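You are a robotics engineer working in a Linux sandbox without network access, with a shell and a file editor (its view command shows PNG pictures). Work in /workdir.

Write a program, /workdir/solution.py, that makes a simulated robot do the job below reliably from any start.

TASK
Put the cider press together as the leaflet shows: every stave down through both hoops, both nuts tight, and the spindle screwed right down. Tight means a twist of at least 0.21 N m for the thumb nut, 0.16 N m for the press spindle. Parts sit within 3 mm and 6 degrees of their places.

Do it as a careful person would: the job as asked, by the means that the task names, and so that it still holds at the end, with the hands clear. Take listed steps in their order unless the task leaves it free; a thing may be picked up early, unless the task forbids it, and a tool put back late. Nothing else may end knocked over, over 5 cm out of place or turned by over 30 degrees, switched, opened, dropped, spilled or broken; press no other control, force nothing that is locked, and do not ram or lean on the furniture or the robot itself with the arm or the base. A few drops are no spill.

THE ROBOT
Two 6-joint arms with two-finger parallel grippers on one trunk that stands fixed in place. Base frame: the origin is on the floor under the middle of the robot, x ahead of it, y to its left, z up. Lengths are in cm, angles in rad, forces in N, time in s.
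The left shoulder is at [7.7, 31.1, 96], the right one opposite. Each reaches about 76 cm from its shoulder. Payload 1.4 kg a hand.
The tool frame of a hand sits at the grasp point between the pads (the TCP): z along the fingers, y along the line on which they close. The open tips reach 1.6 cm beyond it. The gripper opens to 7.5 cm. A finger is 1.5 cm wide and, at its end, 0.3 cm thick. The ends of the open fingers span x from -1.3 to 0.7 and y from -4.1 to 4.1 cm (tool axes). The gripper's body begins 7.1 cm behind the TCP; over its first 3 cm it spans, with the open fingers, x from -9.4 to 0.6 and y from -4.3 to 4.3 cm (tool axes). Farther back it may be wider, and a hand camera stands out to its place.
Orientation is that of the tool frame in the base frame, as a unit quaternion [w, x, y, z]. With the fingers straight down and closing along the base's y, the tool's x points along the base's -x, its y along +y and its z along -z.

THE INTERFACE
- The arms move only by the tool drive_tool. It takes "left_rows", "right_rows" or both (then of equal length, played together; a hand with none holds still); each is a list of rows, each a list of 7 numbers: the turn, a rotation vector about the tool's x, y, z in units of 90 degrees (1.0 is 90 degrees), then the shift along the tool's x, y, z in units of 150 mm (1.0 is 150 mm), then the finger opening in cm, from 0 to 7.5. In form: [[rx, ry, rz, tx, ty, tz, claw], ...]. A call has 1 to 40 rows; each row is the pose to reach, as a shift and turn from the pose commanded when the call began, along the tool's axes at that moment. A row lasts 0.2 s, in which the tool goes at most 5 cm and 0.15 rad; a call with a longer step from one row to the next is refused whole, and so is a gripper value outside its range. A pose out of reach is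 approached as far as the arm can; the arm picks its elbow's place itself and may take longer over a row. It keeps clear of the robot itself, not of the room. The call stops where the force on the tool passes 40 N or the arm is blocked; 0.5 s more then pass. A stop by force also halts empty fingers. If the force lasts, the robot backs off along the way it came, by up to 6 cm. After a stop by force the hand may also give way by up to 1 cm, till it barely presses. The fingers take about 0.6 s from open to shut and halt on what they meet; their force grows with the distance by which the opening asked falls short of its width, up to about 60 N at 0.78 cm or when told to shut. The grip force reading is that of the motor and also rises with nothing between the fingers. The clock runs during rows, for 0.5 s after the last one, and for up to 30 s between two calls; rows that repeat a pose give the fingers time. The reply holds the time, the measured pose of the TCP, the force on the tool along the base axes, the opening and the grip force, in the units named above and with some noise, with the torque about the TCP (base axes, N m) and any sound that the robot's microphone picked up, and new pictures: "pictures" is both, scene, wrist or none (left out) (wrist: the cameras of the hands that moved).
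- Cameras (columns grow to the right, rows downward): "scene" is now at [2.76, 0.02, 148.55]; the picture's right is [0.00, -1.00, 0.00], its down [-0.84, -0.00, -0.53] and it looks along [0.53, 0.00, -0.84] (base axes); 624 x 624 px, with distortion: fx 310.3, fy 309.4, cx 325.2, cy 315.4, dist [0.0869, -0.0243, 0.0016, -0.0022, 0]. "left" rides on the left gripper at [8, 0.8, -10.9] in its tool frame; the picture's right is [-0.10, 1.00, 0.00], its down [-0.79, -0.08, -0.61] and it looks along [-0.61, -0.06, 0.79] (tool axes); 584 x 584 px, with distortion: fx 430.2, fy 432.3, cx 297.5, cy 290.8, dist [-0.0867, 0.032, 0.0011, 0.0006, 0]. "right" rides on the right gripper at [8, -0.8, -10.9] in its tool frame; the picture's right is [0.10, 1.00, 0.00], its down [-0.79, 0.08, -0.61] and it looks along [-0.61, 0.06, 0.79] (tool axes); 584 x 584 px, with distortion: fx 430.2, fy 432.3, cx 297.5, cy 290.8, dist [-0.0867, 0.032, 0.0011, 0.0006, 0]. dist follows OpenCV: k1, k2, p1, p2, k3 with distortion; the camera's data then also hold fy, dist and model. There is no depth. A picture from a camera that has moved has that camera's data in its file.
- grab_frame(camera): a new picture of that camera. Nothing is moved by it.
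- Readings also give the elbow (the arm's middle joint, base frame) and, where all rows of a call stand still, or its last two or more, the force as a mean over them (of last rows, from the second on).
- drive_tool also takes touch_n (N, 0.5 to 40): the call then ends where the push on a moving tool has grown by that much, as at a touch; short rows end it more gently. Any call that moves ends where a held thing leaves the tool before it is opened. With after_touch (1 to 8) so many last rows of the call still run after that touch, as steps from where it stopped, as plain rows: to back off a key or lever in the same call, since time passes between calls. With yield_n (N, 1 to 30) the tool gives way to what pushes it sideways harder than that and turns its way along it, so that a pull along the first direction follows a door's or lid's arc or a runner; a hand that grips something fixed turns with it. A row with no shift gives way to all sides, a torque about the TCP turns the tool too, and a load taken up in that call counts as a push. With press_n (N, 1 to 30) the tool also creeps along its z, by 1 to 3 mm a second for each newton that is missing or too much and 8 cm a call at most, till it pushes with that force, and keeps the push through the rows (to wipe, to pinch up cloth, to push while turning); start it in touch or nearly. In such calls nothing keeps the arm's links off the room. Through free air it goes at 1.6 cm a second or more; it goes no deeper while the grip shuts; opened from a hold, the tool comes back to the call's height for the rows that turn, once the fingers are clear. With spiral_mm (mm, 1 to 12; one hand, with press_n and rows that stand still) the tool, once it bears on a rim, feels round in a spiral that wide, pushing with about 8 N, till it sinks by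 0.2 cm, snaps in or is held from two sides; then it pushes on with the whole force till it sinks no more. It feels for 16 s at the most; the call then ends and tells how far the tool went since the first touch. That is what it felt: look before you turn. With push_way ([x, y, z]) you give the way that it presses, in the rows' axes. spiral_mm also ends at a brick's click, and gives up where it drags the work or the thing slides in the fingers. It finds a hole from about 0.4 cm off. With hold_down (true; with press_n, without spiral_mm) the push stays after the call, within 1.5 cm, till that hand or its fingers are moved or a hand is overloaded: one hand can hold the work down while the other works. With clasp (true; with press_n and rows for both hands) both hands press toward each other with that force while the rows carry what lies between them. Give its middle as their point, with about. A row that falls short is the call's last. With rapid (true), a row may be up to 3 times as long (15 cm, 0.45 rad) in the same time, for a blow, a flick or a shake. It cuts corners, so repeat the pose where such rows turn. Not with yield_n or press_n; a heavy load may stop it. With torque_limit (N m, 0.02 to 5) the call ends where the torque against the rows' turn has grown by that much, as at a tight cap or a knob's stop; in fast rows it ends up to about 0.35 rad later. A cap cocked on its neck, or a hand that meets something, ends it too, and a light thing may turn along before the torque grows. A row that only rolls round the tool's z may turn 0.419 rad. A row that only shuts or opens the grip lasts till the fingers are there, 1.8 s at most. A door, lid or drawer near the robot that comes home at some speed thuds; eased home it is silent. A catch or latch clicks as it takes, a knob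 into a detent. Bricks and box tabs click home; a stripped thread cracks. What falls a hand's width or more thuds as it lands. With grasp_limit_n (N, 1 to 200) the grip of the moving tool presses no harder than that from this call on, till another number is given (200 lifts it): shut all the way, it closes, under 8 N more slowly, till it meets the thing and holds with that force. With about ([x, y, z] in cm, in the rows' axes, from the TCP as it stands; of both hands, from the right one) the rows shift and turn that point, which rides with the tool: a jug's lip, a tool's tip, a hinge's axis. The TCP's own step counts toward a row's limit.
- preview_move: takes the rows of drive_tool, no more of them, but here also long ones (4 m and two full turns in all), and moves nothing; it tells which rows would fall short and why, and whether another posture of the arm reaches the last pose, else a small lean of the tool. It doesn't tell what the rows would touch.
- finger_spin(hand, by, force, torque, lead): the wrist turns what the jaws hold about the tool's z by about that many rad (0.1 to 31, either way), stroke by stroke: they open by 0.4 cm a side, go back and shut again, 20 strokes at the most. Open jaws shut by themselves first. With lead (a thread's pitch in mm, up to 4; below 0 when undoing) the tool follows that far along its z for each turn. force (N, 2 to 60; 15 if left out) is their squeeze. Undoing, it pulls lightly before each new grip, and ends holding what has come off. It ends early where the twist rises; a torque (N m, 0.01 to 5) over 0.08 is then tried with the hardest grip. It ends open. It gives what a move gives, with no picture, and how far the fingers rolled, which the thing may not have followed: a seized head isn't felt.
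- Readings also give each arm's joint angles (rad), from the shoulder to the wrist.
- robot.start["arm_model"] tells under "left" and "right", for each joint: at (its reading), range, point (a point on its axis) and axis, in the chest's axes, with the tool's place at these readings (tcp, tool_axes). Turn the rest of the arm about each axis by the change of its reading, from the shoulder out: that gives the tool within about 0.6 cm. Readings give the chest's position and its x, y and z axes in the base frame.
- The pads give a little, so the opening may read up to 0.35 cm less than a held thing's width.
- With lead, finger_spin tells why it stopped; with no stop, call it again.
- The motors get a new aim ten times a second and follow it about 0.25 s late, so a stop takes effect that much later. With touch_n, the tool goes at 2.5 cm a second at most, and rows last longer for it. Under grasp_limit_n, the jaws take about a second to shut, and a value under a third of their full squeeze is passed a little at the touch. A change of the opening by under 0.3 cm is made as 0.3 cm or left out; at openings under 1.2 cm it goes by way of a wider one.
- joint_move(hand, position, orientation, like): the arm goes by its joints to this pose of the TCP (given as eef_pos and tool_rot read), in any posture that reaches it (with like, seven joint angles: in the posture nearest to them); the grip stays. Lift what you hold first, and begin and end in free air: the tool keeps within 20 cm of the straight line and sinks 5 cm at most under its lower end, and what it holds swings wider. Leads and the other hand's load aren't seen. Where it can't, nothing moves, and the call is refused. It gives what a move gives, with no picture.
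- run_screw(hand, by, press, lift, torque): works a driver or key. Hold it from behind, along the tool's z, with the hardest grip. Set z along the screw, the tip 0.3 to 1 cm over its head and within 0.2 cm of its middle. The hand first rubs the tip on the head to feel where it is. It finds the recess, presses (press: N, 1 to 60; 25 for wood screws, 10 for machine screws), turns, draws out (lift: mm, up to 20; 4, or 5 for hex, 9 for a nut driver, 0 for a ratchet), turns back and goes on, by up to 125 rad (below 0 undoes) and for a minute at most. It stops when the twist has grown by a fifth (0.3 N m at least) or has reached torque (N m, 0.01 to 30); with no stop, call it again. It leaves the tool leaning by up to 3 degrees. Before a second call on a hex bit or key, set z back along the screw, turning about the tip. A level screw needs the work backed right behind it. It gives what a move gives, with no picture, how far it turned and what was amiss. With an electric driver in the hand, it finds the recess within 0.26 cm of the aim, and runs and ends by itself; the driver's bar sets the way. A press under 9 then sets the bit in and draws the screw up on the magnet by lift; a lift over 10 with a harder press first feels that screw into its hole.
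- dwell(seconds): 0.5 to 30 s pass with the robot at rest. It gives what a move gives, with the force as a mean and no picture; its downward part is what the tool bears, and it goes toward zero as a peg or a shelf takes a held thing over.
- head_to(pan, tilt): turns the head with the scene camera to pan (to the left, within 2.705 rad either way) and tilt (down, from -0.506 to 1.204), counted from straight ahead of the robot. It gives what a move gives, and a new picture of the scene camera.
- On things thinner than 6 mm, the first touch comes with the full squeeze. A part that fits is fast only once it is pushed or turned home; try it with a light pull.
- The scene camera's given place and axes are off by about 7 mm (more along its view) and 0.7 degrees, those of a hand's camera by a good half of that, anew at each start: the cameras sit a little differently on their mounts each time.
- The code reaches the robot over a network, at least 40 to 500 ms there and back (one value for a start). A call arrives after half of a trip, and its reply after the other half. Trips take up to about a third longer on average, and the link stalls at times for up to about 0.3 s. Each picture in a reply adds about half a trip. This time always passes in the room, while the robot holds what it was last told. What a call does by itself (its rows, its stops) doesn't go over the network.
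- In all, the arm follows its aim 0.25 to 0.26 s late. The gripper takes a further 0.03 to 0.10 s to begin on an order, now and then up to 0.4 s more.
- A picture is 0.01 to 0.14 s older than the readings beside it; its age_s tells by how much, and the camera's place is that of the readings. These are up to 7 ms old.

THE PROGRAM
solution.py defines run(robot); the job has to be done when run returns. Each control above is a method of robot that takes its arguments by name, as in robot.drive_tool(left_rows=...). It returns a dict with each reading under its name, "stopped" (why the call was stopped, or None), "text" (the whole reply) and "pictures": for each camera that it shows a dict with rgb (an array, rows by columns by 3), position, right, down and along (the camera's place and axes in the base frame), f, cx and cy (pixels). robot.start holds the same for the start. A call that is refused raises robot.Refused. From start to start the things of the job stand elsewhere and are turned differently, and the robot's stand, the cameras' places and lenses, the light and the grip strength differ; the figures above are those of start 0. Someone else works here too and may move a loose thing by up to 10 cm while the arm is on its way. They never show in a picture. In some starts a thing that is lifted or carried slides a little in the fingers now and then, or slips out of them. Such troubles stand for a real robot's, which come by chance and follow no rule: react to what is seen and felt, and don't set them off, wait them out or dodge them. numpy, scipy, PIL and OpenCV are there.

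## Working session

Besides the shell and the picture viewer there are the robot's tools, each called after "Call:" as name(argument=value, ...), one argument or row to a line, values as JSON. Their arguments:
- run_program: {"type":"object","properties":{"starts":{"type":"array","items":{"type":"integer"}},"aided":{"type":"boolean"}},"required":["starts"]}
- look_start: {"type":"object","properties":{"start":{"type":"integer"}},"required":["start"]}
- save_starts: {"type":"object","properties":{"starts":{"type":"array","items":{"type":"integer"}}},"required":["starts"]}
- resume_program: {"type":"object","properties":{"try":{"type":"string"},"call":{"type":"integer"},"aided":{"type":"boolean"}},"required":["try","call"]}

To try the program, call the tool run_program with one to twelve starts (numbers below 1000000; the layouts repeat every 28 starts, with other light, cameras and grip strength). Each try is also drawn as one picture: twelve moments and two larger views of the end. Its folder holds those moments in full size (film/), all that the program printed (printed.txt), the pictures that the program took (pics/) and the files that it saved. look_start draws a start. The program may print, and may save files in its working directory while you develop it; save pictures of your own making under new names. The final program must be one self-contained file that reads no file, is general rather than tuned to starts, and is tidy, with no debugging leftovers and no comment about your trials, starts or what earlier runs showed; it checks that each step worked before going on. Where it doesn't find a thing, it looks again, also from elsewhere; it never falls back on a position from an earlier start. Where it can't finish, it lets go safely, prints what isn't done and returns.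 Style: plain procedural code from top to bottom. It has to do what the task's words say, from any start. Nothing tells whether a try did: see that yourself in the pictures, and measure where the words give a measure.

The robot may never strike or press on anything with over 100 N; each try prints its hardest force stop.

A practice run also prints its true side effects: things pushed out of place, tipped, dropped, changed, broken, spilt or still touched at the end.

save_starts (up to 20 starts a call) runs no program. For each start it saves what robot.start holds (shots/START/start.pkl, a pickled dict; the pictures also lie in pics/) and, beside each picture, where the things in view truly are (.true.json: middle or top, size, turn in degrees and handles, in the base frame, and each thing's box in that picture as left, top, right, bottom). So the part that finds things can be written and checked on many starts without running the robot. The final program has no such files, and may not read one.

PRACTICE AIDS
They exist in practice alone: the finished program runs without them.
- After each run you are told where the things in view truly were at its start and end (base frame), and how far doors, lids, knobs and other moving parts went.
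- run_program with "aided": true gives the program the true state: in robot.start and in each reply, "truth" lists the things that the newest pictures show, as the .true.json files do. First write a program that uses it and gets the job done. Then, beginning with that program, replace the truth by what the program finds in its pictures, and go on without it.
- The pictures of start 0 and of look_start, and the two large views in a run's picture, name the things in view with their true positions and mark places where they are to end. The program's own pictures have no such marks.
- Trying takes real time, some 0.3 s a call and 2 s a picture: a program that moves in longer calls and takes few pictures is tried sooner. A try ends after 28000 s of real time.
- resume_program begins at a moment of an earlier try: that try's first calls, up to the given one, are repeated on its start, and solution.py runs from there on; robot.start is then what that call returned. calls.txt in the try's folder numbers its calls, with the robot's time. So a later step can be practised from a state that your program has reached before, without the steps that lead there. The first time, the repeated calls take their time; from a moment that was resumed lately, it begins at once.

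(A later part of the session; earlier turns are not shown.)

```bash
cd /workdir && cat p/09c_run.py && cat p/07_plan.py && cat p/dev.py
```

```text
# ---------------------------------------------------------------- the job

def list_seats():
    """The places of the parts, in the leaflet's order."""
    pan, hoop = of_kind('pan')[0], of_kind('hoop')[0]

    def on_pan(z, places=(0,)):
        return [dict(on=pan, T=pose(p=[x, 0, z])) for x in places]

    slots = [dict(on=hoop, T=pose(turn(UP, a + np.pi / 2), turn(UP, a) @ (SLOT * EX))) for a in np.arange(10) * np.pi / 5]
    return dict(hoop=on_pan(FLOOR), stave=slots, plunger=on_pan(FLOOR), sleeve=on_pan(FLOOR + HOOP_TOP, (-ROD, ROD)),
                beam=on_pan(14.8), nut=on_pan(16.68, (-ROD, ROD)), spindle=on_pan(13.55))


def hardest_first(slots):
    """Sorts the slots by how hard each would be to fill between the staves of all the others."""
    stave = min(of_kind('stave'), key=lambda thing: from_arms(pivot(thing)))
    worth = []
    for slot in slots:
        NOW['ghosts'] = [(BULK['stave'], seat_pose(other)) for other in slots if other is not slot]
        plan = seat_plan(stave, slot, stave['T'])
        worth.append(plan['worth'] if plan else -9)
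    NOW['ghosts'] = []
    trace('slots', worth)
    return [slots[i] for i in np.argsort(worth)]


def build(seats):
    """Does, in the leaflet's order, whatever is not done yet."""
    for kind in ('hoop', 'stave', 'plunger', 'sleeve', 'beam', 'nut'):
        fill(kind, hardest_first(seats[kind]) if kind == 'stave' else seats[kind])
        trace_stage(kind, seats)
    # A nut that is tightened alone would tip the hoops, so both are run down first.
    first, second = of_kind('nut')
    screw_home(first, False)
    screw_home(second, True)
    screw_home(first, True)
    trace_stage('tight', seats)
    fill('spindle', seats['spindle'])
    trace_stage('spindle', seats)
    screw_home(of_kind('spindle')[0], True)


def assemble(seats):
    """Sets the table up for the work, unless that has begun, and builds the press."""
    search()
    if not of_kind('hoop')[0]['seat']:
        gather()
        bring_pan(seats)
        gather()
    trace_stage('pan', seats)
    build(seats)
    for hand in HANDS:
        look_at(around(of_kind('pan')[0]['T'][:3, 3] + 11 * UP, 6), [28, 34], [hand])


def free_hands():
    """Puts down what the hands hold, and takes them clear."""
    NOW['ghosts'] = []
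    for hand in HANDS:
        if held(hand):
            put_aside(held(hand))
    park()


def undone():
    """What is still wrong with the press."""
    parts = [thing for thing in THINGS if thing['kind'] in MASS]
    wrong = [thing['kind'] + ' not in place' for thing in parts if thing['lost'] or not thing['seat'] or not seated(thing, thing['seat'])]
    return wrong + [thing['kind'] + ' not tight' for thing in parts if thing['kind'] in THREAD and not thing.get('tight')]


def worked(step, *arguments):
    """Does a step of the job, and tells whether it ran to its end."""
    try:
        step(*arguments)
    except (RuntimeError, InterruptedError, NOW['robot'].Refused) as trouble:
        print('Trouble:', trouble)
        trace_trouble()
        return False
    return True


def run(robot):
    robot = trace_robot(robot)
    begin(robot)
    worked(survey)
    seats = list_seats()
    trace_stage('survey', seats)
    for _ in range(5 if NOW['table'] else 0):
        for thing in THINGS:
            thing['tries'] = 0
        done = worked(assemble, seats) and not undone()
        if worked(free_hands) and done:
            break
    trace_stage('end', None)
    print('Not done: ' + ', '.join(undone()) if undone() else 'The press is put together.')


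# ---------------------------------------------------------------- choosing grips

ALL_ROUND = np.arange(0, 360, 15)
TILTS = np.r_[-60:45:7.5, 45:70:2.5, 75:121:7.5]
ANY_TILTS, FAR_TILTS = np.arange(-180, 180, 7.5), np.arange(48, 76, 2)
FLATS = 36, 72, 108, 144, 216, 252, 288, 324


def joined(*sets):
    return [np.concatenate(a) for a in zip(*sets)]


def grips(spots, tilts=TILTS, depth=1.):
    """Tool poses in a thing's frame, with the widths gripped and a cost, for spots (point, headings, width, cost)."""
    found = []
    for point, headings, across, cost in spots:
        towards, tilt = grid(np.radians(headings), np.radians(tilts))
        found.append((backed(pose(leaning(towards, tilt), point), depth), np.full(len(tilt), across),
                      cost + .25 * np.clip(tilt - .35, -1.5, 1.5) ** 2))
    return joined(*found)


def face_grips(aside, depth, cost):
    """Grips on the two faces of the spindle's knob."""
    towards, roll = grid(np.radians(np.arange(0, 360, 3)), [-np.pi / 2, np.pi / 2])
    T = backed(pose(leaning(towards, np.pi / 2) @ turn(UP, roll), (SHAFT + .78) * UP), depth) @ pose(p=aside * EX)
    return T, np.full(len(T), 1.56), np.full(len(T), cost)


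def bush_grips():
    """Grips on the beam's low bush, with the fingertips' lower corners down on the beam."""
    towards, tilt = grid(np.radians(np.r_[60:121:7.5, 240:301:7.5]), np.radians(np.r_[15:45:5, 45:60:2.5]))
    R = leaning(towards, tilt)
    T = pose(R, BEAM_TOP * UP - R @ [.58, 0, TIPS])
    return T, np.full(len(T), 2.4), .3 + .25 * (tilt - .35) ** 2


def askew_grips(hand, T):
    """Many grips on a spindle that lies far off at T, some of them a little askew: it turns straight as the fingers shut."""
    along, aside, tilt, roll, depth = RANDOM.uniform([.9, -.6, .6, -1.6, .75], [7.4, .6, 1.3, 1.6, 1.15], (30000, 5)).T
    along = np.where(along < 5, along, SHAFT + .3 * (along - 4))
    R = T[:3, :3].T @ leaning(heading(T[:3, 3] - SHOULDER[hand]) + aside, tilt) @ turn(UP, roll)
    found = (backed(pose(R, np.outer(along, UP)), depth[:, None]), np.select([along < 2.3, along < SHAFT], [.94, 1.1], 2 * KNOB),
             .2 + .3 * np.abs(R[:, 2, 1]) + .05 * np.maximum(5 - along, 0))
    return [column[np.abs(R[:, 2, 1]) < .26] for column in found]


def stave_grips(heights, tilts=TILTS):
    """Grips on a stave's faces and sides; those off its middle are for one that lies flat."""
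    spots = ((0, [0, 180], 1.2, 0), (0, [90, 270], 2.3, 0), (-.35, [90], 2.3, .05), (.35, [270], 2.3, .05))
    return grips([([0, y, z], headings, across, cost + more) for z, cost in heights for y, headings, across, more in spots], tilts)


def wall_grips(angles, across, cost, high=5.35, ahead=0., tilts=TILTS):
    """Grips on the upper hoop, with one finger inside it."""
    return grips([(turn(UP, np.radians(a)) @ [across / 2 + 4.04, s * ahead, high], [a + s * 90], across, cost)
                  for a in angles for s in (-1, 1)], tilts)


GRIPS = dict(
    hoop=wall_grips(FLATS, 1.98, 0),
    stave=stave_grips(((8.3, .02), (7.6, 0))),
    plunger=grips([([0, 0, z], ALL_ROUND, 2.38, cost) for z, cost in ((8.7, 0), (7.6, .02))]),
    sleeve=grips([([0, 0, z], ALL_ROUND, 1.96, cost) for z, cost in ((3.7, 0), (2.4, .03), (4.9, .08))]),
    beam=grips([([x, 0, 1.08], [0, 180], 3.2, .04 * abs(x)) for x in (0, -3, 3)]),
    nut=grips([([0, 0, 1.08], ALL_ROUND, 3., 0)]),
    spindle=joined(grips([([0, 0, SHAFT + .5], ALL_ROUND, 2 * KNOB, 0)]), face_grips(0, 2.55, .3)))
# Further grips, too slight for fitting a part but good enough for moving it about the table.
ANY_GRIPS = dict(
    GRIPS,
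    hoop=joined(GRIPS['hoop'], wall_grips(range(18, 360, 36), 2.3, .3), wall_grips(FLATS, 1.98, .15, 5.65, .6, FAR_TILTS)),
    sleeve=joined(GRIPS['sleeve'], grips([([0, 0, 5.15], ALL_ROUND, 1.96, .2)], FAR_TILTS, 1.25)),
    stave=joined(GRIPS['stave'], stave_grips(((6, .05), (4.5, .05)), ANY_TILTS)),
    beam=joined(GRIPS['beam'], bush_grips()),
    nut=joined(GRIPS['nut'], grips([([0, 0, z], ALL_ROUND, 3., .1) for z in (1.08, .65)], ANY_TILTS),
               grips([([0, 0, 1.25], ALL_ROUND, 3., .2)], FAR_TILTS, 1.2)),
    spindle=joined(GRIPS['spindle'], face_grips(-1.3, 2.1, .4), face_grips(1.3, 2.1, .4),
                   grips([([0, 0, z], ALL_ROUND, across, cost) for z, across, cost in ((4.8, 1.1, .1), (3, 1.1, .2), (1.1, .94, .3))],
                         np.arange(22.5, 165, 7.5), .8)))
TURNED_OVER = {kind: pose(turn(EX, np.pi), height * UP) for kind, height in dict(stave=9, sleeve=5.6).items()}
# How far above its seat a part clears the press, and how far above it the close fit begins.
CLEAR = dict(hoop=9.4, stave=9., plunger=9., sleeve=8.8, beam=3.2, nut=1.4, spindle=3.6)
ENTRY = dict(CLEAR, stave=6.2, plunger=6.2)
# How far above its seat a threaded part meets its thread.
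THREAD_TOP = dict(nut=.72, spindle=1.4)
# The heights above its seat at which a part may be let go. The beam slides down by itself: in the grip it would tip and jam.
DROPS = dict({kind: (0.,) for kind in CLEAR}, stave=(0., .6, 1.2, 1.8), beam=(1.9,), **{kind: (z,) for kind, z in THREAD_TOP.items()})
APPROACH, JAW_GAP, LIGHT_GRIP = 6., 1.3, 16
# Holes into which a fingertip can hook.
HOLES = dict(beam=[[0, 0, BUSH_TOP]], hoop=SLOT * turn(UP, np.arange(10) * np.pi / 5)[:, 0])


def alike(kind, T):
    """The poses in which a part is just as it is at T."""
    poses = T @ pose(turn(UP, np.radians(ALL_ROUND if kind in ROUND else [0, 180])))
    return np.concatenate([poses, poses @ TURNED_OVER[kind]]) if kind in TURNED_OVER else poses


def upright(T):
    return T[2, 2] > .95


def lift_for(thing):
    """How far a part has to be lifted to come free."""
    if thing['on'] and base_of(thing)['kind'] == 'pan':
        return CLEAR[thing['kind']] + 1
    return 4. if thing['on'] else 2.


def pick_ease(hand, thing, start, tools, across, room):
    """How well a hand takes a thing at start with each of the tool poses; below 0 it cannot.

    The more often a thing has been tried, the less room the fingers ask for.
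    """
    way = np.array([tools, backed(tools, APPROACH / 3), backed(tools, APPROACH), raised(tools, lift_for(thing))])
    worth = np.minimum(ease(hand, way).min(0) - .04, .25)
    good = np.flatnonzero(worth > 0)
    gap = clearance(hand, way[:3, good], across[good] + JAW_GAP, room).min(0, initial=9)
    worth[good] = np.where(gap > max(.17 - .1 * thing['tries'], -.1), (worth[good] + .2 * np.clip(gap, 0, .5)) * (1 - .5 * np.abs(tools[good, 2, 1])), -1)
    return worth


def rated_grips(hand, thing, start, choice, room):
    """The grips, out of a choice, for a hand on a part at start, with their widths and costs, and how well each takes it."""
    kind = thing['kind']
    grip, across, cost = choice[kind]
    if kind in TURNED_OVER and not upright(start):
        grip, across, cost = joined(choice[kind], (TURNED_OVER[kind] @ grip, across, cost))
    taking = pick_ease(hand, thing, start, start @ grip, across, room)
    if kind == 'spindle' and choice is ANY_GRIPS and not upright(start) and taking.max() < .25 and norm(start[:2, 3] - SHOULDER[hand][:2]) < 84:
        more = askew_grips(hand, start)
        return joined((grip, across, cost, taking), (*more, pick_ease(hand, thing, start, start @ more[0], more[1], room)))
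    return grip, across, cost, taking


def best_pick(thing, skip=()):
    """How well a part can be taken at best, were some things not there, and the balls that the arm then fills."""
    picks = []
    for hand in HANDS:
        grip, across, _, taking = rated_grips(hand, thing, thing['T'], ANY_GRIPS, obstacles(skip))
        picks.append((taking.max(), arm_balls(hand, thing['T'] @ grip[taking.argmax()], across[taking.argmax()])))
    return max(picks, key=lambda pick: pick[0])


def pick_options(thing, start, choice):
    """For each hand: the grips with which it can take a thing from start, their widths, and how good they are."""
    room, options = prism_set([(BULK[thing['kind']], start)] + standing([thing])), []
    for hand in HANDS:
        grip, across, cost, taking = rated_grips(hand, thing, start, choice, room)
        cost = cost + RANDOM.uniform(0, .15 * thing['tries'], len(cost)) + .1 * thing['tries']
        options += [(hand, grip[taking > 0], across[taking > 0], (taking - cost)[taking > 0])] * int((taking > 0).any())
    return options


def best_put(thing, options, goals, rise=2.5, drops=(0.,)):
    """The best of the options for taking a thing and lowering it by rise to one of the goals, or None.

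    Where the hand cannot go all the way down, it may let go at the least of the heights drops that it gets to.
    """
    room, best = obstacles([thing]), None
    for hand, grip, across, taking in options:
        g, k = grid(np.arange(len(grip)), np.arange(len(goals)))
        put = goals[k] @ grip[g]
        near = slack(inverse(hand, raised(put, rise))) > -.1
        g, k, put = g[near], k[near], put[near]
        # Fingers that reach under the spindle's knob can only leave backwards.
        leaving = [backed(put, 4. * (across[g, None] < KNOB))] * (thing['kind'] == 'spindle')
        room_left = ease(hand, np.array([put, raised(put, rise + 1.5), *leaving])).min(0) - .04
        worth = np.where(room_left > 0, taking[g] + np.minimum(room_left, .25) * 1.5, -9)
        worth[carried(put, BALLS[hand][-1:, :3])[:, 0, 2] < TABLE + BALLS[hand][-1, 3] - drops[-1]] = -9
        order = np.argsort(-worth)[:min(np.sum(worth > -9), 400)]
        for some in np.array_split(order, len(order) // 25 + 1):
            if not len(some) or best and worth[some[0]] + .2 < best['worth']:
                break
            heights = np.r_[drops, np.linspace(drops[-1], rise, 5)[1:]]
            gap = clearance(hand, raised(put[some], heights[:, None]), across[g[some]] + .7, room)
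            gap = np.minimum.accumulate(gap[::-1])[::-1][:len(drops)]
            total = np.where(gap > .17, worth[some] + .25 * np.minimum(gap, .8) - .12 * np.array(drops)[:, None], -9)
            d, j = np.unravel_index(total.argmax(), total.shape)
            if total[d, j] > (best['worth'] if best else -9):
                i = some[j]
                best = dict(worth=total[d, j], hand=hand, grip=grip[g[i]], across=across[g[i]], goal=goals[k[i]], drop=drops[d])
    return best


def seat_pose(seat):
    return seat['on']['T'] @ seat['T']


def seat_plan(thing, seat, start):
    kind = thing['kind']
    return best_put(thing, pick_options(thing, start, GRIPS), alike(kind, seat_pose(seat)), CLEAR[kind], DROPS[kind])


def from_arms(points):
    """The level distance of points from the nearer shoulder."""
    return norm(points[..., None, :2] - [SHOULDER[hand][:2] for hand in HANDS]).min(-1)


def free_places(thing, way, count):
    """Poses in which a part can rest in one way, within reach and clear of all else; the better ones tend to come first.

    The beam can also lie on the empty rack.
    """
    rack, places = of_kind('rack')[0], []
    floors = [(*NOW['table'], 40000, obstacles([thing]))]
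    if thing['kind'] == 'beam' and len(with_riders(rack)) == 1:
        floors.append((raised(rack['T'], BULK['rack'][0, 3]), BULK['rack'][0, 4:6] - 2.5, count, obstacles([thing, rack])))
    for T, half, samples, room in floors:
        spots = carried(T, RANDOM.uniform(-1, 1, (samples, 3)) * np.r_[half, 0])
        spots = spots[(np.abs(from_arms(spots) - 46) < 18) & (gaps(spots + UP, 0., room) > 2.5)]
        poses = resting(thing['kind'], way, spots, RANDOM.uniform(0, 2 * np.pi, len(spots)))
        points = carried(poses, SKIN[thing['kind']])
        gap = np.minimum(gaps(points, 0., room, 6.), inland(points) - 3 * (thing['kind'] in ROUND)).min(1)
        worth = gap - .5 * np.maximum(from_arms(spots) - 56, 0) + 2 * RANDOM.gumbel(size=len(gap))
        places.append(poses[gap > 1.5][np.argsort(-worth[gap > 1.5])[:count]])
    return np.concatenate(places)


def relay_plan(thing, onward, ways):
    """The best move of a part to rest on the table in one of some ways, or None.

    onward(pose) gives the plan, if any, by which the part would go on from there.
    """
    options, plans = pick_options(thing, thing['T'], ANY_GRIPS), []
    for way in ways if options else []:
        for T in free_places(thing, way, 250):
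            if (plan := best_put(thing, options, alike(thing['kind'], T))) and (after := onward(T)):
                plans.append(dict(plan, worth=min(plan['worth'], after['worth'])))
            if len(plans) == 20:
                break
        if plans:
            break
    return max(plans, key=lambda plan: plan['worth'], default=None)


def raising_plan(thing, start):
    """The best way to stand a part up where it lies, or None."""
    spot = carried(start, [MODEL[thing['kind']]['middle']])[0]
    return best_put(thing, pick_options(thing, start, ANY_GRIPS), pose(turn(UP, np.radians(ALL_ROUND)), [*spot[:2], TABLE]))


def lasso_plan(hoop, thing, options):
    """A plan, out of some options, for taking the hoop frame and lowering it round a far part, with the way for pulling that in.

    Where there is little room or reach, the hoops pass closer by the part and lean back a little.
    """
    size, room = np.ptp(carried(thing['T'], SKIN[thing['kind']]), axis=0), obstacles([hoop, thing])
    high, rise, manners = .2 * size[2], .8 * size[2], ((3.2, .8, 0), (3.3, .3, .04), (3.4, .1, .09), (3.6, -.2, .09), (3.7, -.6, .12))
    for inner, outer, lean, option in [(*manner, option) for manner in manners for option in options]:
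        inward = unit((SHOULDER[option[0]] - pivot(thing)) * [1, 1, 0])
        centre = pivot(thing) * [1, 1, 0] + inward * (inner - size[:2].max() / 2) + (TABLE + high) * UP
        goals = pose(turn(np.cross(UP, inward), lean * high) @ turn(UP, np.radians(np.arange(0, 360, 6))), centre)
        for far, aside in zip(*grid([9, 6], [0, -.35, .35, -.7, .7])) if best_put(hoop, [option], goals, rise) else []:
            way = far * turn(UP, aside) @ inward
            passed = shifted(goals, np.multiply.outer([[0], [.5], [1]], way))
            free = (gaps(carried(passed, SKIN['hoop']), 0., room).min(2) > [[outer], [.8], [.8]]).all(0)
            plan = best_put(hoop, [option], goals[free], rise)
            if plan and clearance(option[0], shifted(plan['goal'] @ plan['grip'], np.outer([.3, .6, 1], way)), 2., room).min() > .8:
                return dict(plan, way=way, rise=rise + 1.5)
    return None


def hook_plan(thing):
    """The best hand, pose over a hole of a far part, and way for drawing that part nearer, or None."""
    kind, room, plans = thing['kind'], obstacles([thing]), []
    top = carried(thing['T'], MODEL[kind]['points'])[:, 2].max()
    for hand in HANDS:
        for hole in carried(thing['T'], HOLES[kind]) if kind in HOLES else []:
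            towards, tilt, roll = grid(heading(hole - SHOULDER[hand]) + np.linspace(-.6, .6, 7), np.arange(.6, 1.2, .05), [-.8, 0, .8])
            R, ways = leaning(towards, tilt) @ turn(UP, roll), -7 * turn(UP, towards)[:, :, 0]
            corner = np.c_[-np.sign(R[:, 2, :2].round(3)) * [.58, .3], np.full(len(R), TIPS)]
            tools = pose(R, [*hole[:2], top] - np.einsum('nij,nj->ni', R, corner))
            poses = np.array([raised(tools, 2.), tools, shifted(tools, ways / 2), shifted(tools, ways)])
            drawn_to = carried(thing['T'], SKIN[kind]) + ways[:, None]
            worth = np.min([ease(hand, poses).min(0) - .04, (clearance(hand, poses, 0., room).min(0) - .6) / 3,
                            gaps(drawn_to, 0., room).min(1) - .5], 0)
            plans.append(dict(worth=worth.max(), hand=hand, over=inv(thing['T']) @ tools[worth.argmax()], way=ways[worth.argmax()]))
    return max((plan for plan in plans if plan['worth'] > 0), key=lambda plan: plan['worth'], default=None)


import pickle, time, os, sys
np.set_printoptions(precision=2, suppress=True, linewidth=200, formatter={'float': lambda x: '%.2f' % x})
DEV = dict(n=0, t0=time.time(), truth={}, pics=[], save=True, out=open('out.txt', 'a'))
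NAMES = {'press pan': 'pan', 'hoop frame': 'hoop', 'stave': 'stave', 'wooden plunger': 'plunger', 'crossbeam': 'beam', 'spacer sleeve': 'sleeve', 'thumb nut': 'nut', 'press spindle': 'spindle'}
MIDDLE = dict(pan=[0, -1.4, 9], hoop=[0, 0, 3.1], stave=[0, 0, 4.5], plunger=[0, 0, 5.25], beam=[0, 0, 1.15], sleeve=[0, 0, 2.8], nut=[0, 0, .8], spindle=[0, 0, 4.05])
def fmt(a):
    if isinstance(a, (float, np.floating)): return '%.2f' % a
    if isinstance(a, (tuple, list)): return '(' + ' '.join(fmt(x) for x in a) + ')'
    return str(a)
def trace(*a):
    print('[%d %.0f]' % (DEV['n'], NOW['reply']['time_s']), *map(fmt, a), file=DEV['out'], flush=True)
def trace_play(commands, reply, stopped, options):
    if stopped: trace('STOP', list(commands), stopped[:150], [reply[h + '_wrist_force'] for h in commands])
def trace_match(cams, edges, w, shift): DEV['match'] = cams, edges, w, shift
def overlay(cam, edge, w, shift):
    im = cv2.resize(np.clip(cam['rgb'][..., ::-1], 0, 255).astype(np.uint8), None, fx=2, fy=2, interpolation=cv2.INTER_CUBIC)
    for p, wi in zip((edge['uv'] + edge['n'] * shift[:, None] + .5) * 2 - .5, w):
        cv2.circle(im, (int(p[0] * 16), int(p[1] * 16)), 18, (255, 80, 0) if wi > .25 else (0, 255, 255), -1, cv2.LINE_AA, 4)
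    return im if cam['name'] == 'scene' else im[::-1, ::-1]
def trace_see(cams, group, points, worth, u):
    DEV['fits'] = DEV.get('fits', 0) + 1
    trace('  see%d' % DEV['fits'], '+'.join(c['name'][0] for c in cams), ' '.join('%s:%d/%.2f' % (t['kind'][:3], n, w) for t, n, w in zip(group, points, worth) if n or t is group[0]), '|u|=%.1f' % norm(u))
    if DEV['save'] and points.sum():
        _, edges, w, shift = DEV['match']; cut = np.cumsum([len(e['uv']) for e in edges])[:-1]
        os.makedirs('o', exist_ok=True)
        cv2.imwrite('o/%03d.jpg' % DEV['fits'], np.hstack([overlay(*a) for a in zip(cams, edges, np.split(w, cut), np.split(shift, cut))]), [cv2.IMWRITE_JPEG_QUALITY, 80])
def truth_of(thing):
    c = carried(where(thing), [MIDDLE.get(thing['kind'], [0, 0, 0])])[0]
    cand = [t for t in DEV.get('last_truth', []) if NAMES.get(t['name']) == thing['kind']]
    if cand:
        t = min(cand, key=lambda t: norm(np.array(t['centre']) - c)); return np.array(t['centre']) - c, t.get('tilt')
def trace_belief(group):
    t = truth_of(group[0])
    if t and group[0]['kind'] != 'pan':
        p = truth_of(of_kind('pan')[0]); trace('    truth-belief', group[0]['kind'], t[0], 'tilt', t[1], 'pan', p and p[0])
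class Spy:
    def __init__(self, robot): self.robot, self.start, self.Refused = robot, robot.start, robot.Refused; DEV['last_truth'] = robot.start.get('truth', [])
    def __getattr__(self, name):
        def call(**k):
            DEV['n'] += 1; r = getattr(self.robot, name)(**k)
            if r.get('truth'): DEV['last_truth'] = r['truth']
            extra = {a: b for a, b in r.items() if 'sound' in a or 'heard' in a or 'micro' in a}
            if extra: trace('SOUND', extra)
            for a in r:
                if a not in DEV.setdefault('keys', set(self.start)): DEV['keys'].add(a); trace('newkey', a, str(r[a])[:80])
            return r
        return call
def snapshot(tag):
    pickle.dump(dict(n=DEV['n'], NOW={k: v for k, v in NOW.items() if k != 'robot'}, STATE=STATE, COV=COV, THINGS=THINGS, MOUNT=MOUNT), open('snap_%s.pkl' % tag, 'wb'))
    trace('SNAPSHOT', tag, 'call', DEV['n'], 'real %.0f cpu %.0f' % (time.time() - DEV['t0'], time.process_time()))
def restore(robot, path):
    d = widen(pickle.load(open(path, 'rb'))); NOW.update(d['NOW'], robot=robot); STATE[:] = d['STATE']; COV[:] = d['COV']; THINGS[:] = d['THINGS']; MOUNT.update(d['MOUNT']); DEV['n'] = d['n']
def trace_arms():
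    for h in HANDS:
        x = STATE[AT[h]]; d = np.degrees
        trace(h, 'base', x[:3], d(x[3:6]), 'zeros', d(x[ZEROS]), 'give', d(x[GIVE]), 'tool', x[TOOL][:3], d(x[TOOL][3:]), 'mount', MOUNT[h][:3, 3])
def trace_spot(kind, T, like, edges, propped, gap, possible):
    DEV.setdefault('spots', []).append((kind, T, like, edges, propped, possible)); trace('    spot', kind, carried(T, [MIDDLE.get(kind, [0, 0, 0])])[0], 'yaw %.0f tilt %.0f' % (np.degrees(heading(T[:3, 0])), np.degrees(np.arccos(np.clip(T[2, 2], -1, 1)))), like, edges, 'P' * propped, gap, '' if possible else 'no')
def trace_views(thing, cams, any_way):
    if any_way and DEV['save']:
        DEV['views'] = DEV.get('views', 0) + 1; trace('  VIEWS', DEV['views'], thing['kind'], [c['name'] for c in cams], [(t['centre'], t.get('tilt')) for t in DEV.get('last_truth', []) if NAMES.get(t['name']) == thing['kind'] and (thing['kind'] != 'stave' or t.get('tilt', 0) > 3)])
        pickle.dump(dict(cams=[{k: np.clip(v, 0, 255).astype(np.uint8) if k == 'rgb' else v for k, v in c.items() if k not in ('planes', 'looks', 'signs')} for c in cams], index=[t is thing for t in THINGS].index(True), truth=DEV.get('last_truth'),
                         NOW={k: v for k, v in NOW.items() if k not in ('robot', 'reply')}, reply={k: v for k, v in NOW['reply'].items() if k != 'pictures'}, STATE=STATE, COV=COV, THINGS=THINGS, MOUNT=MOUNT), open('views%d.pkl' % DEV['views'], 'wb'))
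def trace_robot(robot): return Spy(robot)
def trace_stage(tag, seats):
    NOW['seats'] = seats; snapshot(tag)
    if tag == 'end':
        for t in THINGS:
            if t['seat']: trace('final', t['kind'], misfit(t, t['seat']))
        trace('undone', undone())
def trace_trouble():
    import traceback; trace('TROUBLE', traceback.format_exc())
def resync(robot, path):
    restore(robot, path)
    for t in THINGS: t.setdefault('tries', 0)
    take_readings(robot.start)
    for h in HANDS: NOW['command'][h] = NOW['reading'][h]; NOW['calm'][h] = 0; NOW['opening'][h] = max(width(h), .1); fade(h, 0.)
    return NOW['seats']
def attempt(f):
    try: f()
    except (RuntimeError, InterruptedError) as e: print('Stopped', e); trace_trouble()
    park(); trace_stage('end', NOW['seats'])
def widen(d):
    """Snapshots of the older, smaller state."""
    if len(d['STATE']) == 64:
        old = np.r_[np.arange(29), 33 + np.arange(29), 66 + np.arange(6 + 6 * 24)]; S, C = np.zeros(len(STATE)), np.zeros(COV.shape)
        S[old[:64]], C[np.ix_(old, old)] = d['STATE'], d['COV']
        for h in HANDS: S[AT[h][MOST]] = np.log(.16); C[AT[h][SHIFT], AT[h][SHIFT]] = .25
        for t in d['THINGS']: t['at'] = t['at'] + 8
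        d.update(STATE=S, COV=C)
    return d
```

```bash
cd /workdir && cat p/04_belief.py && cat lib.py ev.sh w.sh mk.sh
```

```text
# ---------------------------------------------------------------- what is believed about arms, cameras and things

# An arm's errors: of its base, its joints' zeros, their give under weight, the load, the tool, a rest that wanders,
# a shift of the tool that comes about through the joints, and the log of the most that a joint adds for that shift.
BASE, ZEROS, GIVE, LOAD, TOOL, WANDER, SHIFT, MOST = np.split(np.arange(33), [6, 12, 16, 17, 23, 29, 32])
AT = {'left': np.arange(33), 'right': 33 + np.arange(33), 'scene': 66 + np.arange(6)}
STATE = np.zeros(72)
COV = np.zeros((72 + 6 * 24,) * 2)
THINGS = []
PIVOT = pose(p=[45, 0, 80])
WANDERS = np.repeat([.075, .0025], 3)
MOUNT = {hand: pose(turn(EY, -.6595) @ turn(UP, np.pi / 2), [8, .8 * SIDE[hand], -11]) for hand in HANDS}
for _hand in HANDS:
    MOUNT[_hand][:3, :3] = turn(UP, .0977 * SIDE[_hand]) @ MOUNT[_hand][:3, :3]


def spread(shift, angle, lift=None, lean=None):
    """Covariance of a twist; lift and lean, where given, hold for the height and for turns about level axes."""
    lift, lean = shift if lift is None else lift, angle if lean is None else lean
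    return np.diag([shift, shift, lift, lean, lean, angle]) ** 2


def begin(robot):
    NOW.update(robot=robot, command={}, opening={}, calm={}, reading={}, walls=[], ghosts=[], table=None, green=False, tint={},
               gains=dict.fromkeys(AT, np.ones(3, np.float32)))
    THINGS.clear()
    COV[:], STATE[:] = 0, 0
    bases = np.r_[AT['left'][BASE], AT['right'][BASE]]
    COV[np.ix_(bases, bases)] = np.kron(np.ones((2, 2)), spread(.6, .009))
    COV[np.ix_(AT['scene'], AT['scene'])] = spread(.7, .012)
    for hand in HANDS:
        STATE[AT[hand][np.r_[BASE[4], GIVE, SHIFT, MOST]]] = -.015, .0006, .002, .008, .02, .3, 0, .5, np.log(.16)
        L = np.diag(np.r_[[.2] * 3, [.004] * 3, [.012] * 3, .06, .04, .05, .001, .004, .005, .008, 0,
                          [.08] * 3, [.004] * 3, WANDERS, .35, .4, .3, .25])
        # The shift undoes most of what the wrist's zeros do to the tool's place.
        L[SHIFT] += np.array([[24.6, 0, 0], [0, 9, -5], [-3.2, 0, 0]]) @ L[ZEROS[3:]]
        COV[np.ix_(AT[hand], AT[hand])] += L @ L.T
    take_readings(robot.start)
    for hand in HANDS:
        NOW['command'][hand], NOW['opening'][hand], NOW['calm'][hand] = NOW['reading'][hand], 7.5, 0


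def take_readings(reply):
    NOW['reply'] = reply
    for hand in HANDS:
        T = pose(Rotation.from_quat(np.roll(reply[hand + '_tool_rot'], -1)).as_matrix(), reply[hand + '_eef_pos'])
        way = twist_to(NOW['reading'].get(hand, T), T)
        fade(hand, np.exp(-norm(way[:3]) / 12 - norm(way[3:]) / .8))
        NOW['reading'][hand] = T


def fade(hand, share):
    """Keeps only a share of what is known about an arm's wandering error."""
    at = AT[hand][WANDER]
    STATE[at] *= share
    COV[at] *= share
    COV[:, at] *= share
    COV[at, at] += (1 - share ** 2) * WANDERS ** 2


def width(hand):
    return NOW['reply'][hand + '_gripper_width']


def droop(hand, q, x):
    """How far the joints truly are from the readings q."""
    links = chain(hand, np.maximum(q, [-9, -9, .3, -9, -9, -9]))
    nudge = np.linalg.solve(joint_slopes(*links), np.broadcast_to(np.r_[x[SHIFT], 0, 0, 0], q.shape)[..., None])[..., 0]
    nudge /= (1 + (np.abs(nudge).max(-1, keepdims=True) / np.exp(x[MOST])) ** 8) ** (1 / 8)
    return x[ZEROS] + nudge + np.insert(x[GIVE] * weight_torques(*links, x[LOAD][0]), [0, 4], 0, -1)


def tool(hand, x=None):
    """Where the tool truly is."""
    x = STATE[AT[hand]] if x is None else x
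    q = inverse(hand, NOW['reading'][hand])
    T = twisted(PIVOT, x[BASE]) @ inv(PIVOT) @ forward(hand, q + droop(hand, q, x)) @ twisted(np.eye(4), x[TOOL])
    return twisted(T, x[WANDER])


def angles_for(hand, T, rounds=5):
    """The joint readings at which the tool truly is at T."""
    x = STATE[AT[hand]]
    q = bare = inverse(hand, PIVOT @ inv(twisted(PIVOT, x[BASE])) @ twisted(T, -x[WANDER]) @ inv(twisted(np.eye(4), x[TOOL])))
    for _ in range(rounds):
        q = bare - droop(hand, q, x)
    return q


def ease(hand, T):
    return slack(angles_for(hand, T, 2))


def tool_slopes(hand, point):
    """How the twist, about point, of what rides on a tool depends on the state."""
    x, H = STATE[AT[hand]], np.zeros((6, len(COV)))
    T = tool(hand)
    H[:, AT[hand]] = twist_at(T[:3, 3], point) @ np.transpose([twist_to(T, tool(hand, x + e)) for e in 1e-4 * np.eye(len(x))]) / 1e-4
    return H


def new_thing(kind, T=np.eye(4), on=None):
    THINGS.append(dict(kind=kind, at=len(STATE) + 6 * len(THINGS) + np.arange(6), T=T, on=on, hand=None, seat=None,
                       lost=True, was=None, checked=False, tries=0))
    return THINGS[-1]


def settle_thing(thing, T, cov, on=None, hand=None):
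    """Believes a thing to be at T, forgetting all else about it. One that is on another shares that one's errors;
    for one in a hand, T is in the tool's frame."""
    at = thing['at']
    COV[at], COV[:, at] = 0, 0
    if on:
        M = twist_at(on['T'][:3, 3], T[:3, 3])
        COV[at] = M @ COV[on['at']]
        COV[:, at] = COV[:, on['at']] @ M.T
    thing.update(T=T, on=on, hand=hand, lost=False)
    M = twist_at(pivot(thing), T[:3, 3])
    COV[np.ix_(at, at)] += M @ cov @ M.T


def pivot(thing):
    """The point about which a thing is likely to turn: the grip if it is held, else its middle."""
    return UP if thing['hand'] else carried(thing['T'], [MODEL[thing['kind']]['middle']])[0]


def of_kind(kind):
    return [thing for thing in THINGS if thing['kind'] == kind]


def with_riders(thing):
    return [thing] + [rider for other in THINGS if other['on'] is thing for rider in with_riders(other)]


def base_of(thing):
    return base_of(thing['on']) if thing['on'] else thing


def press():
    return with_riders(of_kind('pan')[0])


def held(hand):
    return next((thing for thing in THINGS if thing['hand'] == hand), None)


def where(thing):
    return tool(thing['hand']) @ thing['T'] if thing['hand'] else thing['T']


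def doubt(thing, cov):
    """Allows for a thing having moved, together with all that is on it."""
    M = np.zeros((len(COV), 6))
    for other in with_riders(thing):
        M[other['at']] = twist_at(pivot(thing), other['T'][:3, 3])
    COV[:] += M @ cov @ M.T


def thing_slopes(thing):
    hand = thing['hand']
    H = tool_slopes(hand, where(thing)[:3, 3]) if hand else np.zeros((6, len(COV)))
    H[:, thing['at']] = both(tool(hand)[:3, :3]) if hand else np.eye(6)
    if thing['kind'] in ROUND:
        axis = where(thing)[:3, 2]
        H[3:] -= np.outer(axis, axis) @ H[3:]
    return H


def camera_pose(cam):
    if cam['name'] == 'scene':
        return cam['given'] @ twisted(np.eye(4), STATE[AT['scene']])
    return tool(cam['name']) @ MOUNT[cam['name']]


def camera_slopes(cam):
    if cam['name'] != 'scene':
        return tool_slopes(cam['name'], cam['T'][:3, 3])
    H = np.zeros((6, len(COV)))
    H[:, AT['scene']] = both(cam['T'][:3, :3])
    return H


def snap(name):
    cam = camera(name, NOW['robot'].grab_frame(camera=name)['pictures'][name])
    cam['T'] = camera_pose(cam)
    return cam


def hand_bodies(hand, T):
    jaws = {s: T @ pose(p=s * EY * width(hand) / 2) for s in (-1, 1)}
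    return [(part[s], jaws[s]) for part in (FINGER, KNUCKLE) for s in (-1, 1)] + [(PALM, T)]


def arm_bodies(hand):
    T = tool(hand)
    points, wrist, _ = chain(hand, inverse(hand, T))
    ways = unit(np.diff(points[:3], axis=0))
    links = [pose(np.c_[np.cross(wrist[:, 1], way), wrist[:, 1], way], start) for start, way in zip(points, ways)]
    return hand_bodies(hand, T) + [(RIG[hand], T), (MODEL['wrist'], pose(wrist, points[3]))] + [(MODEL['link'], link) for link in links]


def bodies_of(things):
    return [(MODEL[thing['kind']], where(thing)) for thing in things]


def others_than(group):
    return [thing for thing in THINGS if not thing['lost'] and not any(thing is member for member in group)]


def lose(thing):
    for other in with_riders(thing):
        other['lost'] = True
    thing.update(was=(thing['T'], thing['on']), on=None, seat=None)


def lost_things():
    return [thing for thing in THINGS if thing['lost'] and not thing['on']]


def set_load(hand, mass):
    at = AT[hand][LOAD]
    COV[at], COV[:, at] = 0, 0
    STATE[at], COV[at, at] = mass, (mass / 2) ** 2


def check_loads():
    """Breaks off the work if a part has slipped out of a hand; that part is then lost somewhere below it."""
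    for hand in HANDS:
        thing = held(hand)
        if thing and NOW['opening'][hand] == 0 and width(hand) < thing['across'] - .6:
            low = carried(where(thing), SKIN[thing['kind']])[:, 2].min()
            settle_thing(thing, raised(where(thing), TABLE - low), spread(1., .1))
            lose(thing)
            set_load(hand, 0.)
            trace('SLIPPED', thing['kind'], thing['T'][:3, 3], low - TABLE, width(hand))
            raise InterruptedError('the ' + thing['kind'] + ' has slipped out')


def fits(things, least):
    """Tells whether some things, taken together, fitted the pictures in which they were last looked for."""
    points = [thing['points'] for thing in things]
    return least == 0 or sum(points) >= 10 and np.average([thing['worth'] for thing in things], weights=points) >= least


def see(cams, teams, company=()):
    """Fits teams [(things, least worth)], and some company, to fresh pictures, and believes the result if each team fits.

    Each thing's 'points' and 'worth' then tell how much of its outline showed and how well that fitted.
    """
    group = list({id(thing): thing for things, _ in [*teams, (company, 0)] for thing in things}.values())
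    for cam in cams:
        cam['T'] = camera_pose(cam)
    H = np.vstack([camera_slopes(cam) for cam in cams] + [thing_slopes(thing) for thing in group])
    blur = np.tile([.015, .015, .015, .0008, .0008, .0008], len(cams) + len(group))
    values, vectors = np.linalg.eigh(H @ COV @ H.T + np.diag(blur ** 2))
    still, arms = bodies_of(others_than(group)), {hand: arm_bodies(hand) for hand in HANDS}

    def rest(cam, T):
        if cam['name'] == 'scene':
            return still + arms['left'] + arms['right']
        return still + arms[OTHER[cam['name']]] + hand_bodies(cam['name'], T @ inv(MOUNT[cam['name']]))

    crisp = np.array([CRISP.get(thing['kind'], 1) for thing in group])
    u, told, points, worth = match(cams, bodies_of(group), rest, vectors * np.sqrt(values), .26 * crisp)
    worth /= crisp
    for thing, n, w in zip(group, points, worth):
        thing.update(points=n, worth=w)
    trace_see(cams, group, points, worth, u)
    if not all(fits(*team) for team in teams):
        return False
    K = COV @ H.T @ (vectors / np.sqrt(values))
    change = K @ u
    COV[:] -= K @ (np.eye(len(u)) - np.linalg.inv(np.eye(len(u)) + told)) @ K.T
    COV[:] = (COV + COV.T) / 2
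    STATE[:] += change[:len(STATE)]
    for thing in THINGS:
        thing['T'] = twisted(thing['T'], change[thing['at']])
    trace_belief(group)
    return True


def see_anew(cams, doubts, teams, company=()):
    """Like see, but allows for things having moved by [(thing, covariance)]."""
    before = COV.copy()
    for thing, cov in doubts:
        doubt(thing, cov)
    seen = see(cams, teams, company)
    if not seen:
        COV[:] = before
    return seen


def fit_mount(cams, start):
    """Finds how a hand's camera sits on its mount, from the open fingers in its pictures."""
    hand = cams[0]['name']
    bodies = hand_bodies(hand, np.eye(4))
    L = np.vstack([np.sqrt(spread(.35, .004))] * len(cams) + [np.zeros((12, 6))])
    u = match([dict(cam, T=start) for cam in cams], bodies[:2], lambda cam, T: bodies[2:], L)[0]
    MOUNT[hand] = twisted(start, L[:6] @ u)
# exec this to get the program's functions for offline work
import os, sys, glob
os.makedirs('/workdir/f', exist_ok=True); os.chdir('/workdir/f')
exec(''.join(open(f).read() for f in sorted(glob.glob('/workdir/p/0*.py'))) + open('/workdir/p/dev.py').read() + open('/workdir/map.py').read())
DEV.update(out=sys.stdout, save=False); NOW['gains'] = dict.fromkeys(AT, 1.)
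def load_views(path):
    d = widen(pickle.load(open(path, 'rb'))); NOW.update(d['NOW'], reply=d['reply']); STATE[:] = d['STATE']; COV[:] = d['COV']; THINGS[:] = d['THINGS']; MOUNT.update(d['MOUNT']); DEV['last_truth'] = d['truth']
    cams = []
    for c in d['cams']:
        rgb = c['rgb'].astype(np.float32); planes = np.dstack([rgb.mean(2), rgb[..., 0] - rgb[..., 1], rgb[..., 2] - rgb[..., 1]])
        c = dict(c, rgb=rgb, planes=cv2.GaussianBlur(planes, (0, 0), .7)); T, blind = c['T'], c['blind']
        global camera_pose
        keep = camera_pose; camera_pose = lambda cam: T; add_colours(c); camera_pose = keep; c['blind'] = blind; cams.append(c)
    return THINGS[d['index']], cams
def load_snap(path):
    d = widen(pickle.load(open(path, 'rb'))); NOW.update(d['NOW']); STATE[:] = d['STATE']; COV[:] = d['COV']; THINGS[:] = d['THINGS']; MOUNT.update(d['MOUNT'])
    return d.get('seats') or NOW.get('seats')
#!/bin/bash
# ev.sh run : the main events of a run
grep -E "SNAPSHOT|SLIPPED|RELAY|FETCH|LASSO|STOP|refuted|TROUBLE|not feasible|SEATED.*False|DRAG |VIEWS|SOUND" /workdir/runs/$1/out.txt | awk '{k=$3; if(k==p && (k=="STOP"||k=="VIEWS")){n++; if(n>1) next} else {if(n>1) print "   ... " n-1 " more"; n=0} p=k; print}' | cut -c1-${2:-150}
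w () 
{ 
    awk -F'[][ ]' -v a=$2 -v b=$3 '$2>=a && $2<=b' runs/$1/out.txt | grep -v " spot\|truth-b" | cut -c1-${4:-130}
}
#!/bin/bash
# mk.sh files... : practice build
cd /workdir; cat p/0*.py p/dev.py "$@" > solution.py; python -c "import ast;ast.parse(open('solution.py').read())"; python -m pyflakes solution.py 2>/dev/null | head
```

```bash
cd /workdir && ./ev.sh 038_start369 | head -50; source w.sh; w 038_start369 185 210 170 | head -70
```

```text
[43 72] SNAPSHOT survey call 43 real 168 cpu 15
[43 72] RELAY plunger right 0.92 [37.90 -10.73 74.01] [51.09 -53.51 74.00]
[56 122] DRAG -8.50 [-12.00 0.00 0.00] (left 0.02)
[73 168]   VIEWS 1 pan (left right) (((49.80 -2.30 83.00) 0))
[73 168] DRAG 8.50 [-15.00 0.00 0.00] (left 0.02)
[91 223]   VIEWS 2 pan (left right) (((40.20 -0.50 83.00) 0))
[91 223] SNAPSHOT pan call 91 real 652 cpu 73
[119 279] SNAPSHOT hoop call 119 real 729 cpu 76
[199 436] TROUBLE Traceback (most recent call last):
[202 446] TROUBLE Traceback (most recent call last):
[202 446] SNAPSHOT pan call 202 real 1061 cpu 114
[202 446] SNAPSHOT hoop call 202 real 1061 cpu 114
[202 446] TROUBLE Traceback (most recent call last):
[205 465] TROUBLE Traceback (most recent call last):
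[205 465] SNAPSHOT pan call 205 real 1110 cpu 130
[205 465] SNAPSHOT hoop call 205 real 1110 cpu 130
[205 465] TROUBLE Traceback (most recent call last):
[208 484] TROUBLE Traceback (most recent call last):
[208 484] SNAPSHOT pan call 208 real 1154 cpu 146
[208 484] SNAPSHOT hoop call 208 real 1154 cpu 146
[359 813]   VIEWS 3 stave (scene) (((22.20 -52.20 97.50) 32))
[360 816]   VIEWS 4 stave (scene) (((22.20 -52.30 97.60) 32))
   ... 3 more
[369 841] SOUND {'heard': 'thud'}
[370 847]   VIEWS 8 stave (right) ()
[372 852]   VIEWS 9 stave (left) ()
   ... 21 more
[415 967] TROUBLE Traceback (most recent call last):
[421 984]   VIEWS 31 stave (left left) (((42.70 -78.30 0.60) 90))
[425 995]   VIEWS 32 stave (left left) ()
   ... 28 more
[482 1163] TROUBLE Traceback (most recent call last):
[484 1172] SNAPSHOT end call 484 real 2241 cpu 322
[187 407]   see66 l+r sta:83/0.39 pan:878/0.38 hoo:2132/0.54 sta:95/0.56 sta:99/0.40 blo:53/0.50 spi:35/0.57 |u|=2.0
[187 407] SEATED stave True (0.02 0.05 0.00)
[187 407] PLAN stave right 0.75 1.20 0.00 57.60
[190 419]   see67 r sta:18/0.41 rac:85/0.68 sta:105/0.37 sta:164/0.58 sta:12/0.28 sta:7/0.29 sta:77/0.44 sta:5/0.31 bea:219/0.65 |u|=1.6
[192 421]   see68 r sta:48/0.24 rac:92/0.69 sta:119/0.31 sta:190/0.59 sta:35/0.20 sta:3/0.19 sta:84/0.45 sta:1/0.44 bea:218/0.63 |u|=2.3
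[193 424] at grip stave [0.20 0.13 0.33 0.01 -0.02 -0.00] (-3.60 -4.20 -0.20)
[194 425] width 1.09 1.20 4.00 58.00
[199 436] TROUBLE Traceback (most recent call last):
[202 446] TROUBLE Traceback (most recent call last):
[202 446] SNAPSHOT pan call 202 real 1061 cpu 114
[202 446] SNAPSHOT hoop call 202 real 1061 cpu 114
[202 446] slots (-9 -9 -9 -9 -9 -9 -9 -9 -9 -9)
[202 446] PLAN stave left 0.89 1.20 0.00 30.06
[202 446] TROUBLE Traceback (most recent call last):
[205 465] TROUBLE Traceback (most recent call last):
[205 465] SNAPSHOT pan call 205 real 1110 cpu 130
[205 465] SNAPSHOT hoop call 205 real 1110 cpu 130
[205 465] slots (-9 -9 -9 -9 -9 -9 -9 -9 -9 -9)
[205 465] PLAN stave left 0.89 1.20 0.00 30.06
[205 465] TROUBLE Traceback (most recent call last):
[208 484] TROUBLE Traceback (most recent call last):
[208 484] SNAPSHOT pan call 208 real 1154 cpu 146
[208 484] SNAPSHOT hoop call 208 real 1154 cpu 146
[208 484] slots (-9 -9 -9 -9 -9 -9 -9 -9 -9 -9)
[208 484] PLAN stave left 0.89 1.20 0.00 30.06
```

```bash
cd /workdir && sed -n 185,210p runs/038_start369/calls.txt | cut -c1-220; ls runs/038_start369/*.pkl | head -20; cat map.py
```

```text
185 407.1 s drive_tool
186 407.2 s grab_frame
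187 407.5 s grab_frame
188 414.5 s drive_tool
189 418.6 s drive_tool
190 418.7 s grab_frame
191 421.0 s drive_tool
192 421.2 s grab_frame
193 423.9 s drive_tool
194 425.2 s drive_tool
195 427.2 s drive_tool
196 428.9 s drive_tool
197 432.1 s drive_tool
198 434.2 s drive_tool
199 436.4 s drive_tool
200 441.5 s drive_tool
201 443.6 s drive_tool
202 445.8 s drive_tool
203 460.6 s drive_tool
204 462.9 s drive_tool
205 465.1 s drive_tool
206 479.6 s drive_tool
207 481.7 s drive_tool
208 483.9 s drive_tool
209 502.3 s drive_tool
210 508.0 s drive_tool
runs/038_start369/snap_end.pkl
runs/038_start369/snap_hoop.pkl
runs/038_start369/snap_pan.pkl
runs/038_start369/snap_survey.pkl
runs/038_start369/views1.pkl
runs/038_start369/views10.pkl
runs/038_start369/views11.pkl
runs/038_start369/views12.pkl
runs/038_start369/views13.pkl
runs/038_start369/views14.pkl
runs/038_start369/views15.pkl
runs/038_start369/views16.pkl
runs/038_start369/views17.pkl
runs/038_start369/views18.pkl
runs/038_start369/views19.pkl
runs/038_start369/views2.pkl
runs/038_start369/views20.pkl
runs/038_start369/views21.pkl
runs/038_start369/views22.pkl
runs/038_start369/views23.pkl
def draw_map(things, table, size=(110, 170), extra=()):
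    S = 3.; im = np.full((int(size[0] * S), int(size[1] * S), 3), 255, np.uint8)
    def px(P): return np.c_[(size[1] / 2 - P[:, 1]) * S, (size[0] - 5 - P[:, 0]) * S].astype(np.int32)
    T, half = table; cv2.fillConvexPoly(im, px(carried(T, np.array([[-1, -1, 0], [1, -1, 0], [1, 1, 0], [-1, 1, 0]]) * np.r_[half, 0])), (215, 240, 215))
    for h in HANDS:
        for r in (55, 70): cv2.circle(im, tuple(px(SHOULDER[h][None])[0].tolist()), int(r * S), (190, 190, 190), 1)
    col = dict(pan=(60, 60, 230), rack=(40, 80, 130), stave=(120, 200, 255), hoop=(160, 160, 160), beam=(0, 0, 140), plunger=(0, 150, 220), block=(40, 80, 130), spindle=(200, 0, 200), sleeve=(0, 0, 0), nut=(0, 200, 200), leaflet=(240, 200, 150))
    for kind, T in [(t['kind'], t['T']) for t in things if not t['lost'] and not t['hand']]:
        for c, paint in zip(MODEL[kind]['corners'], MODEL[kind]['paint']):
            cv2.fillConvexPoly(im, cv2.convexHull(px(carried(T, c))), (255, 255, 255) if kind == 'pan' and paint == STEEL else col[kind])
    for kind, T in extra: cv2.polylines(im, [cv2.convexHull(px(carried(T, MODEL[kind]['points'])))], True, col[kind])
    return im
```

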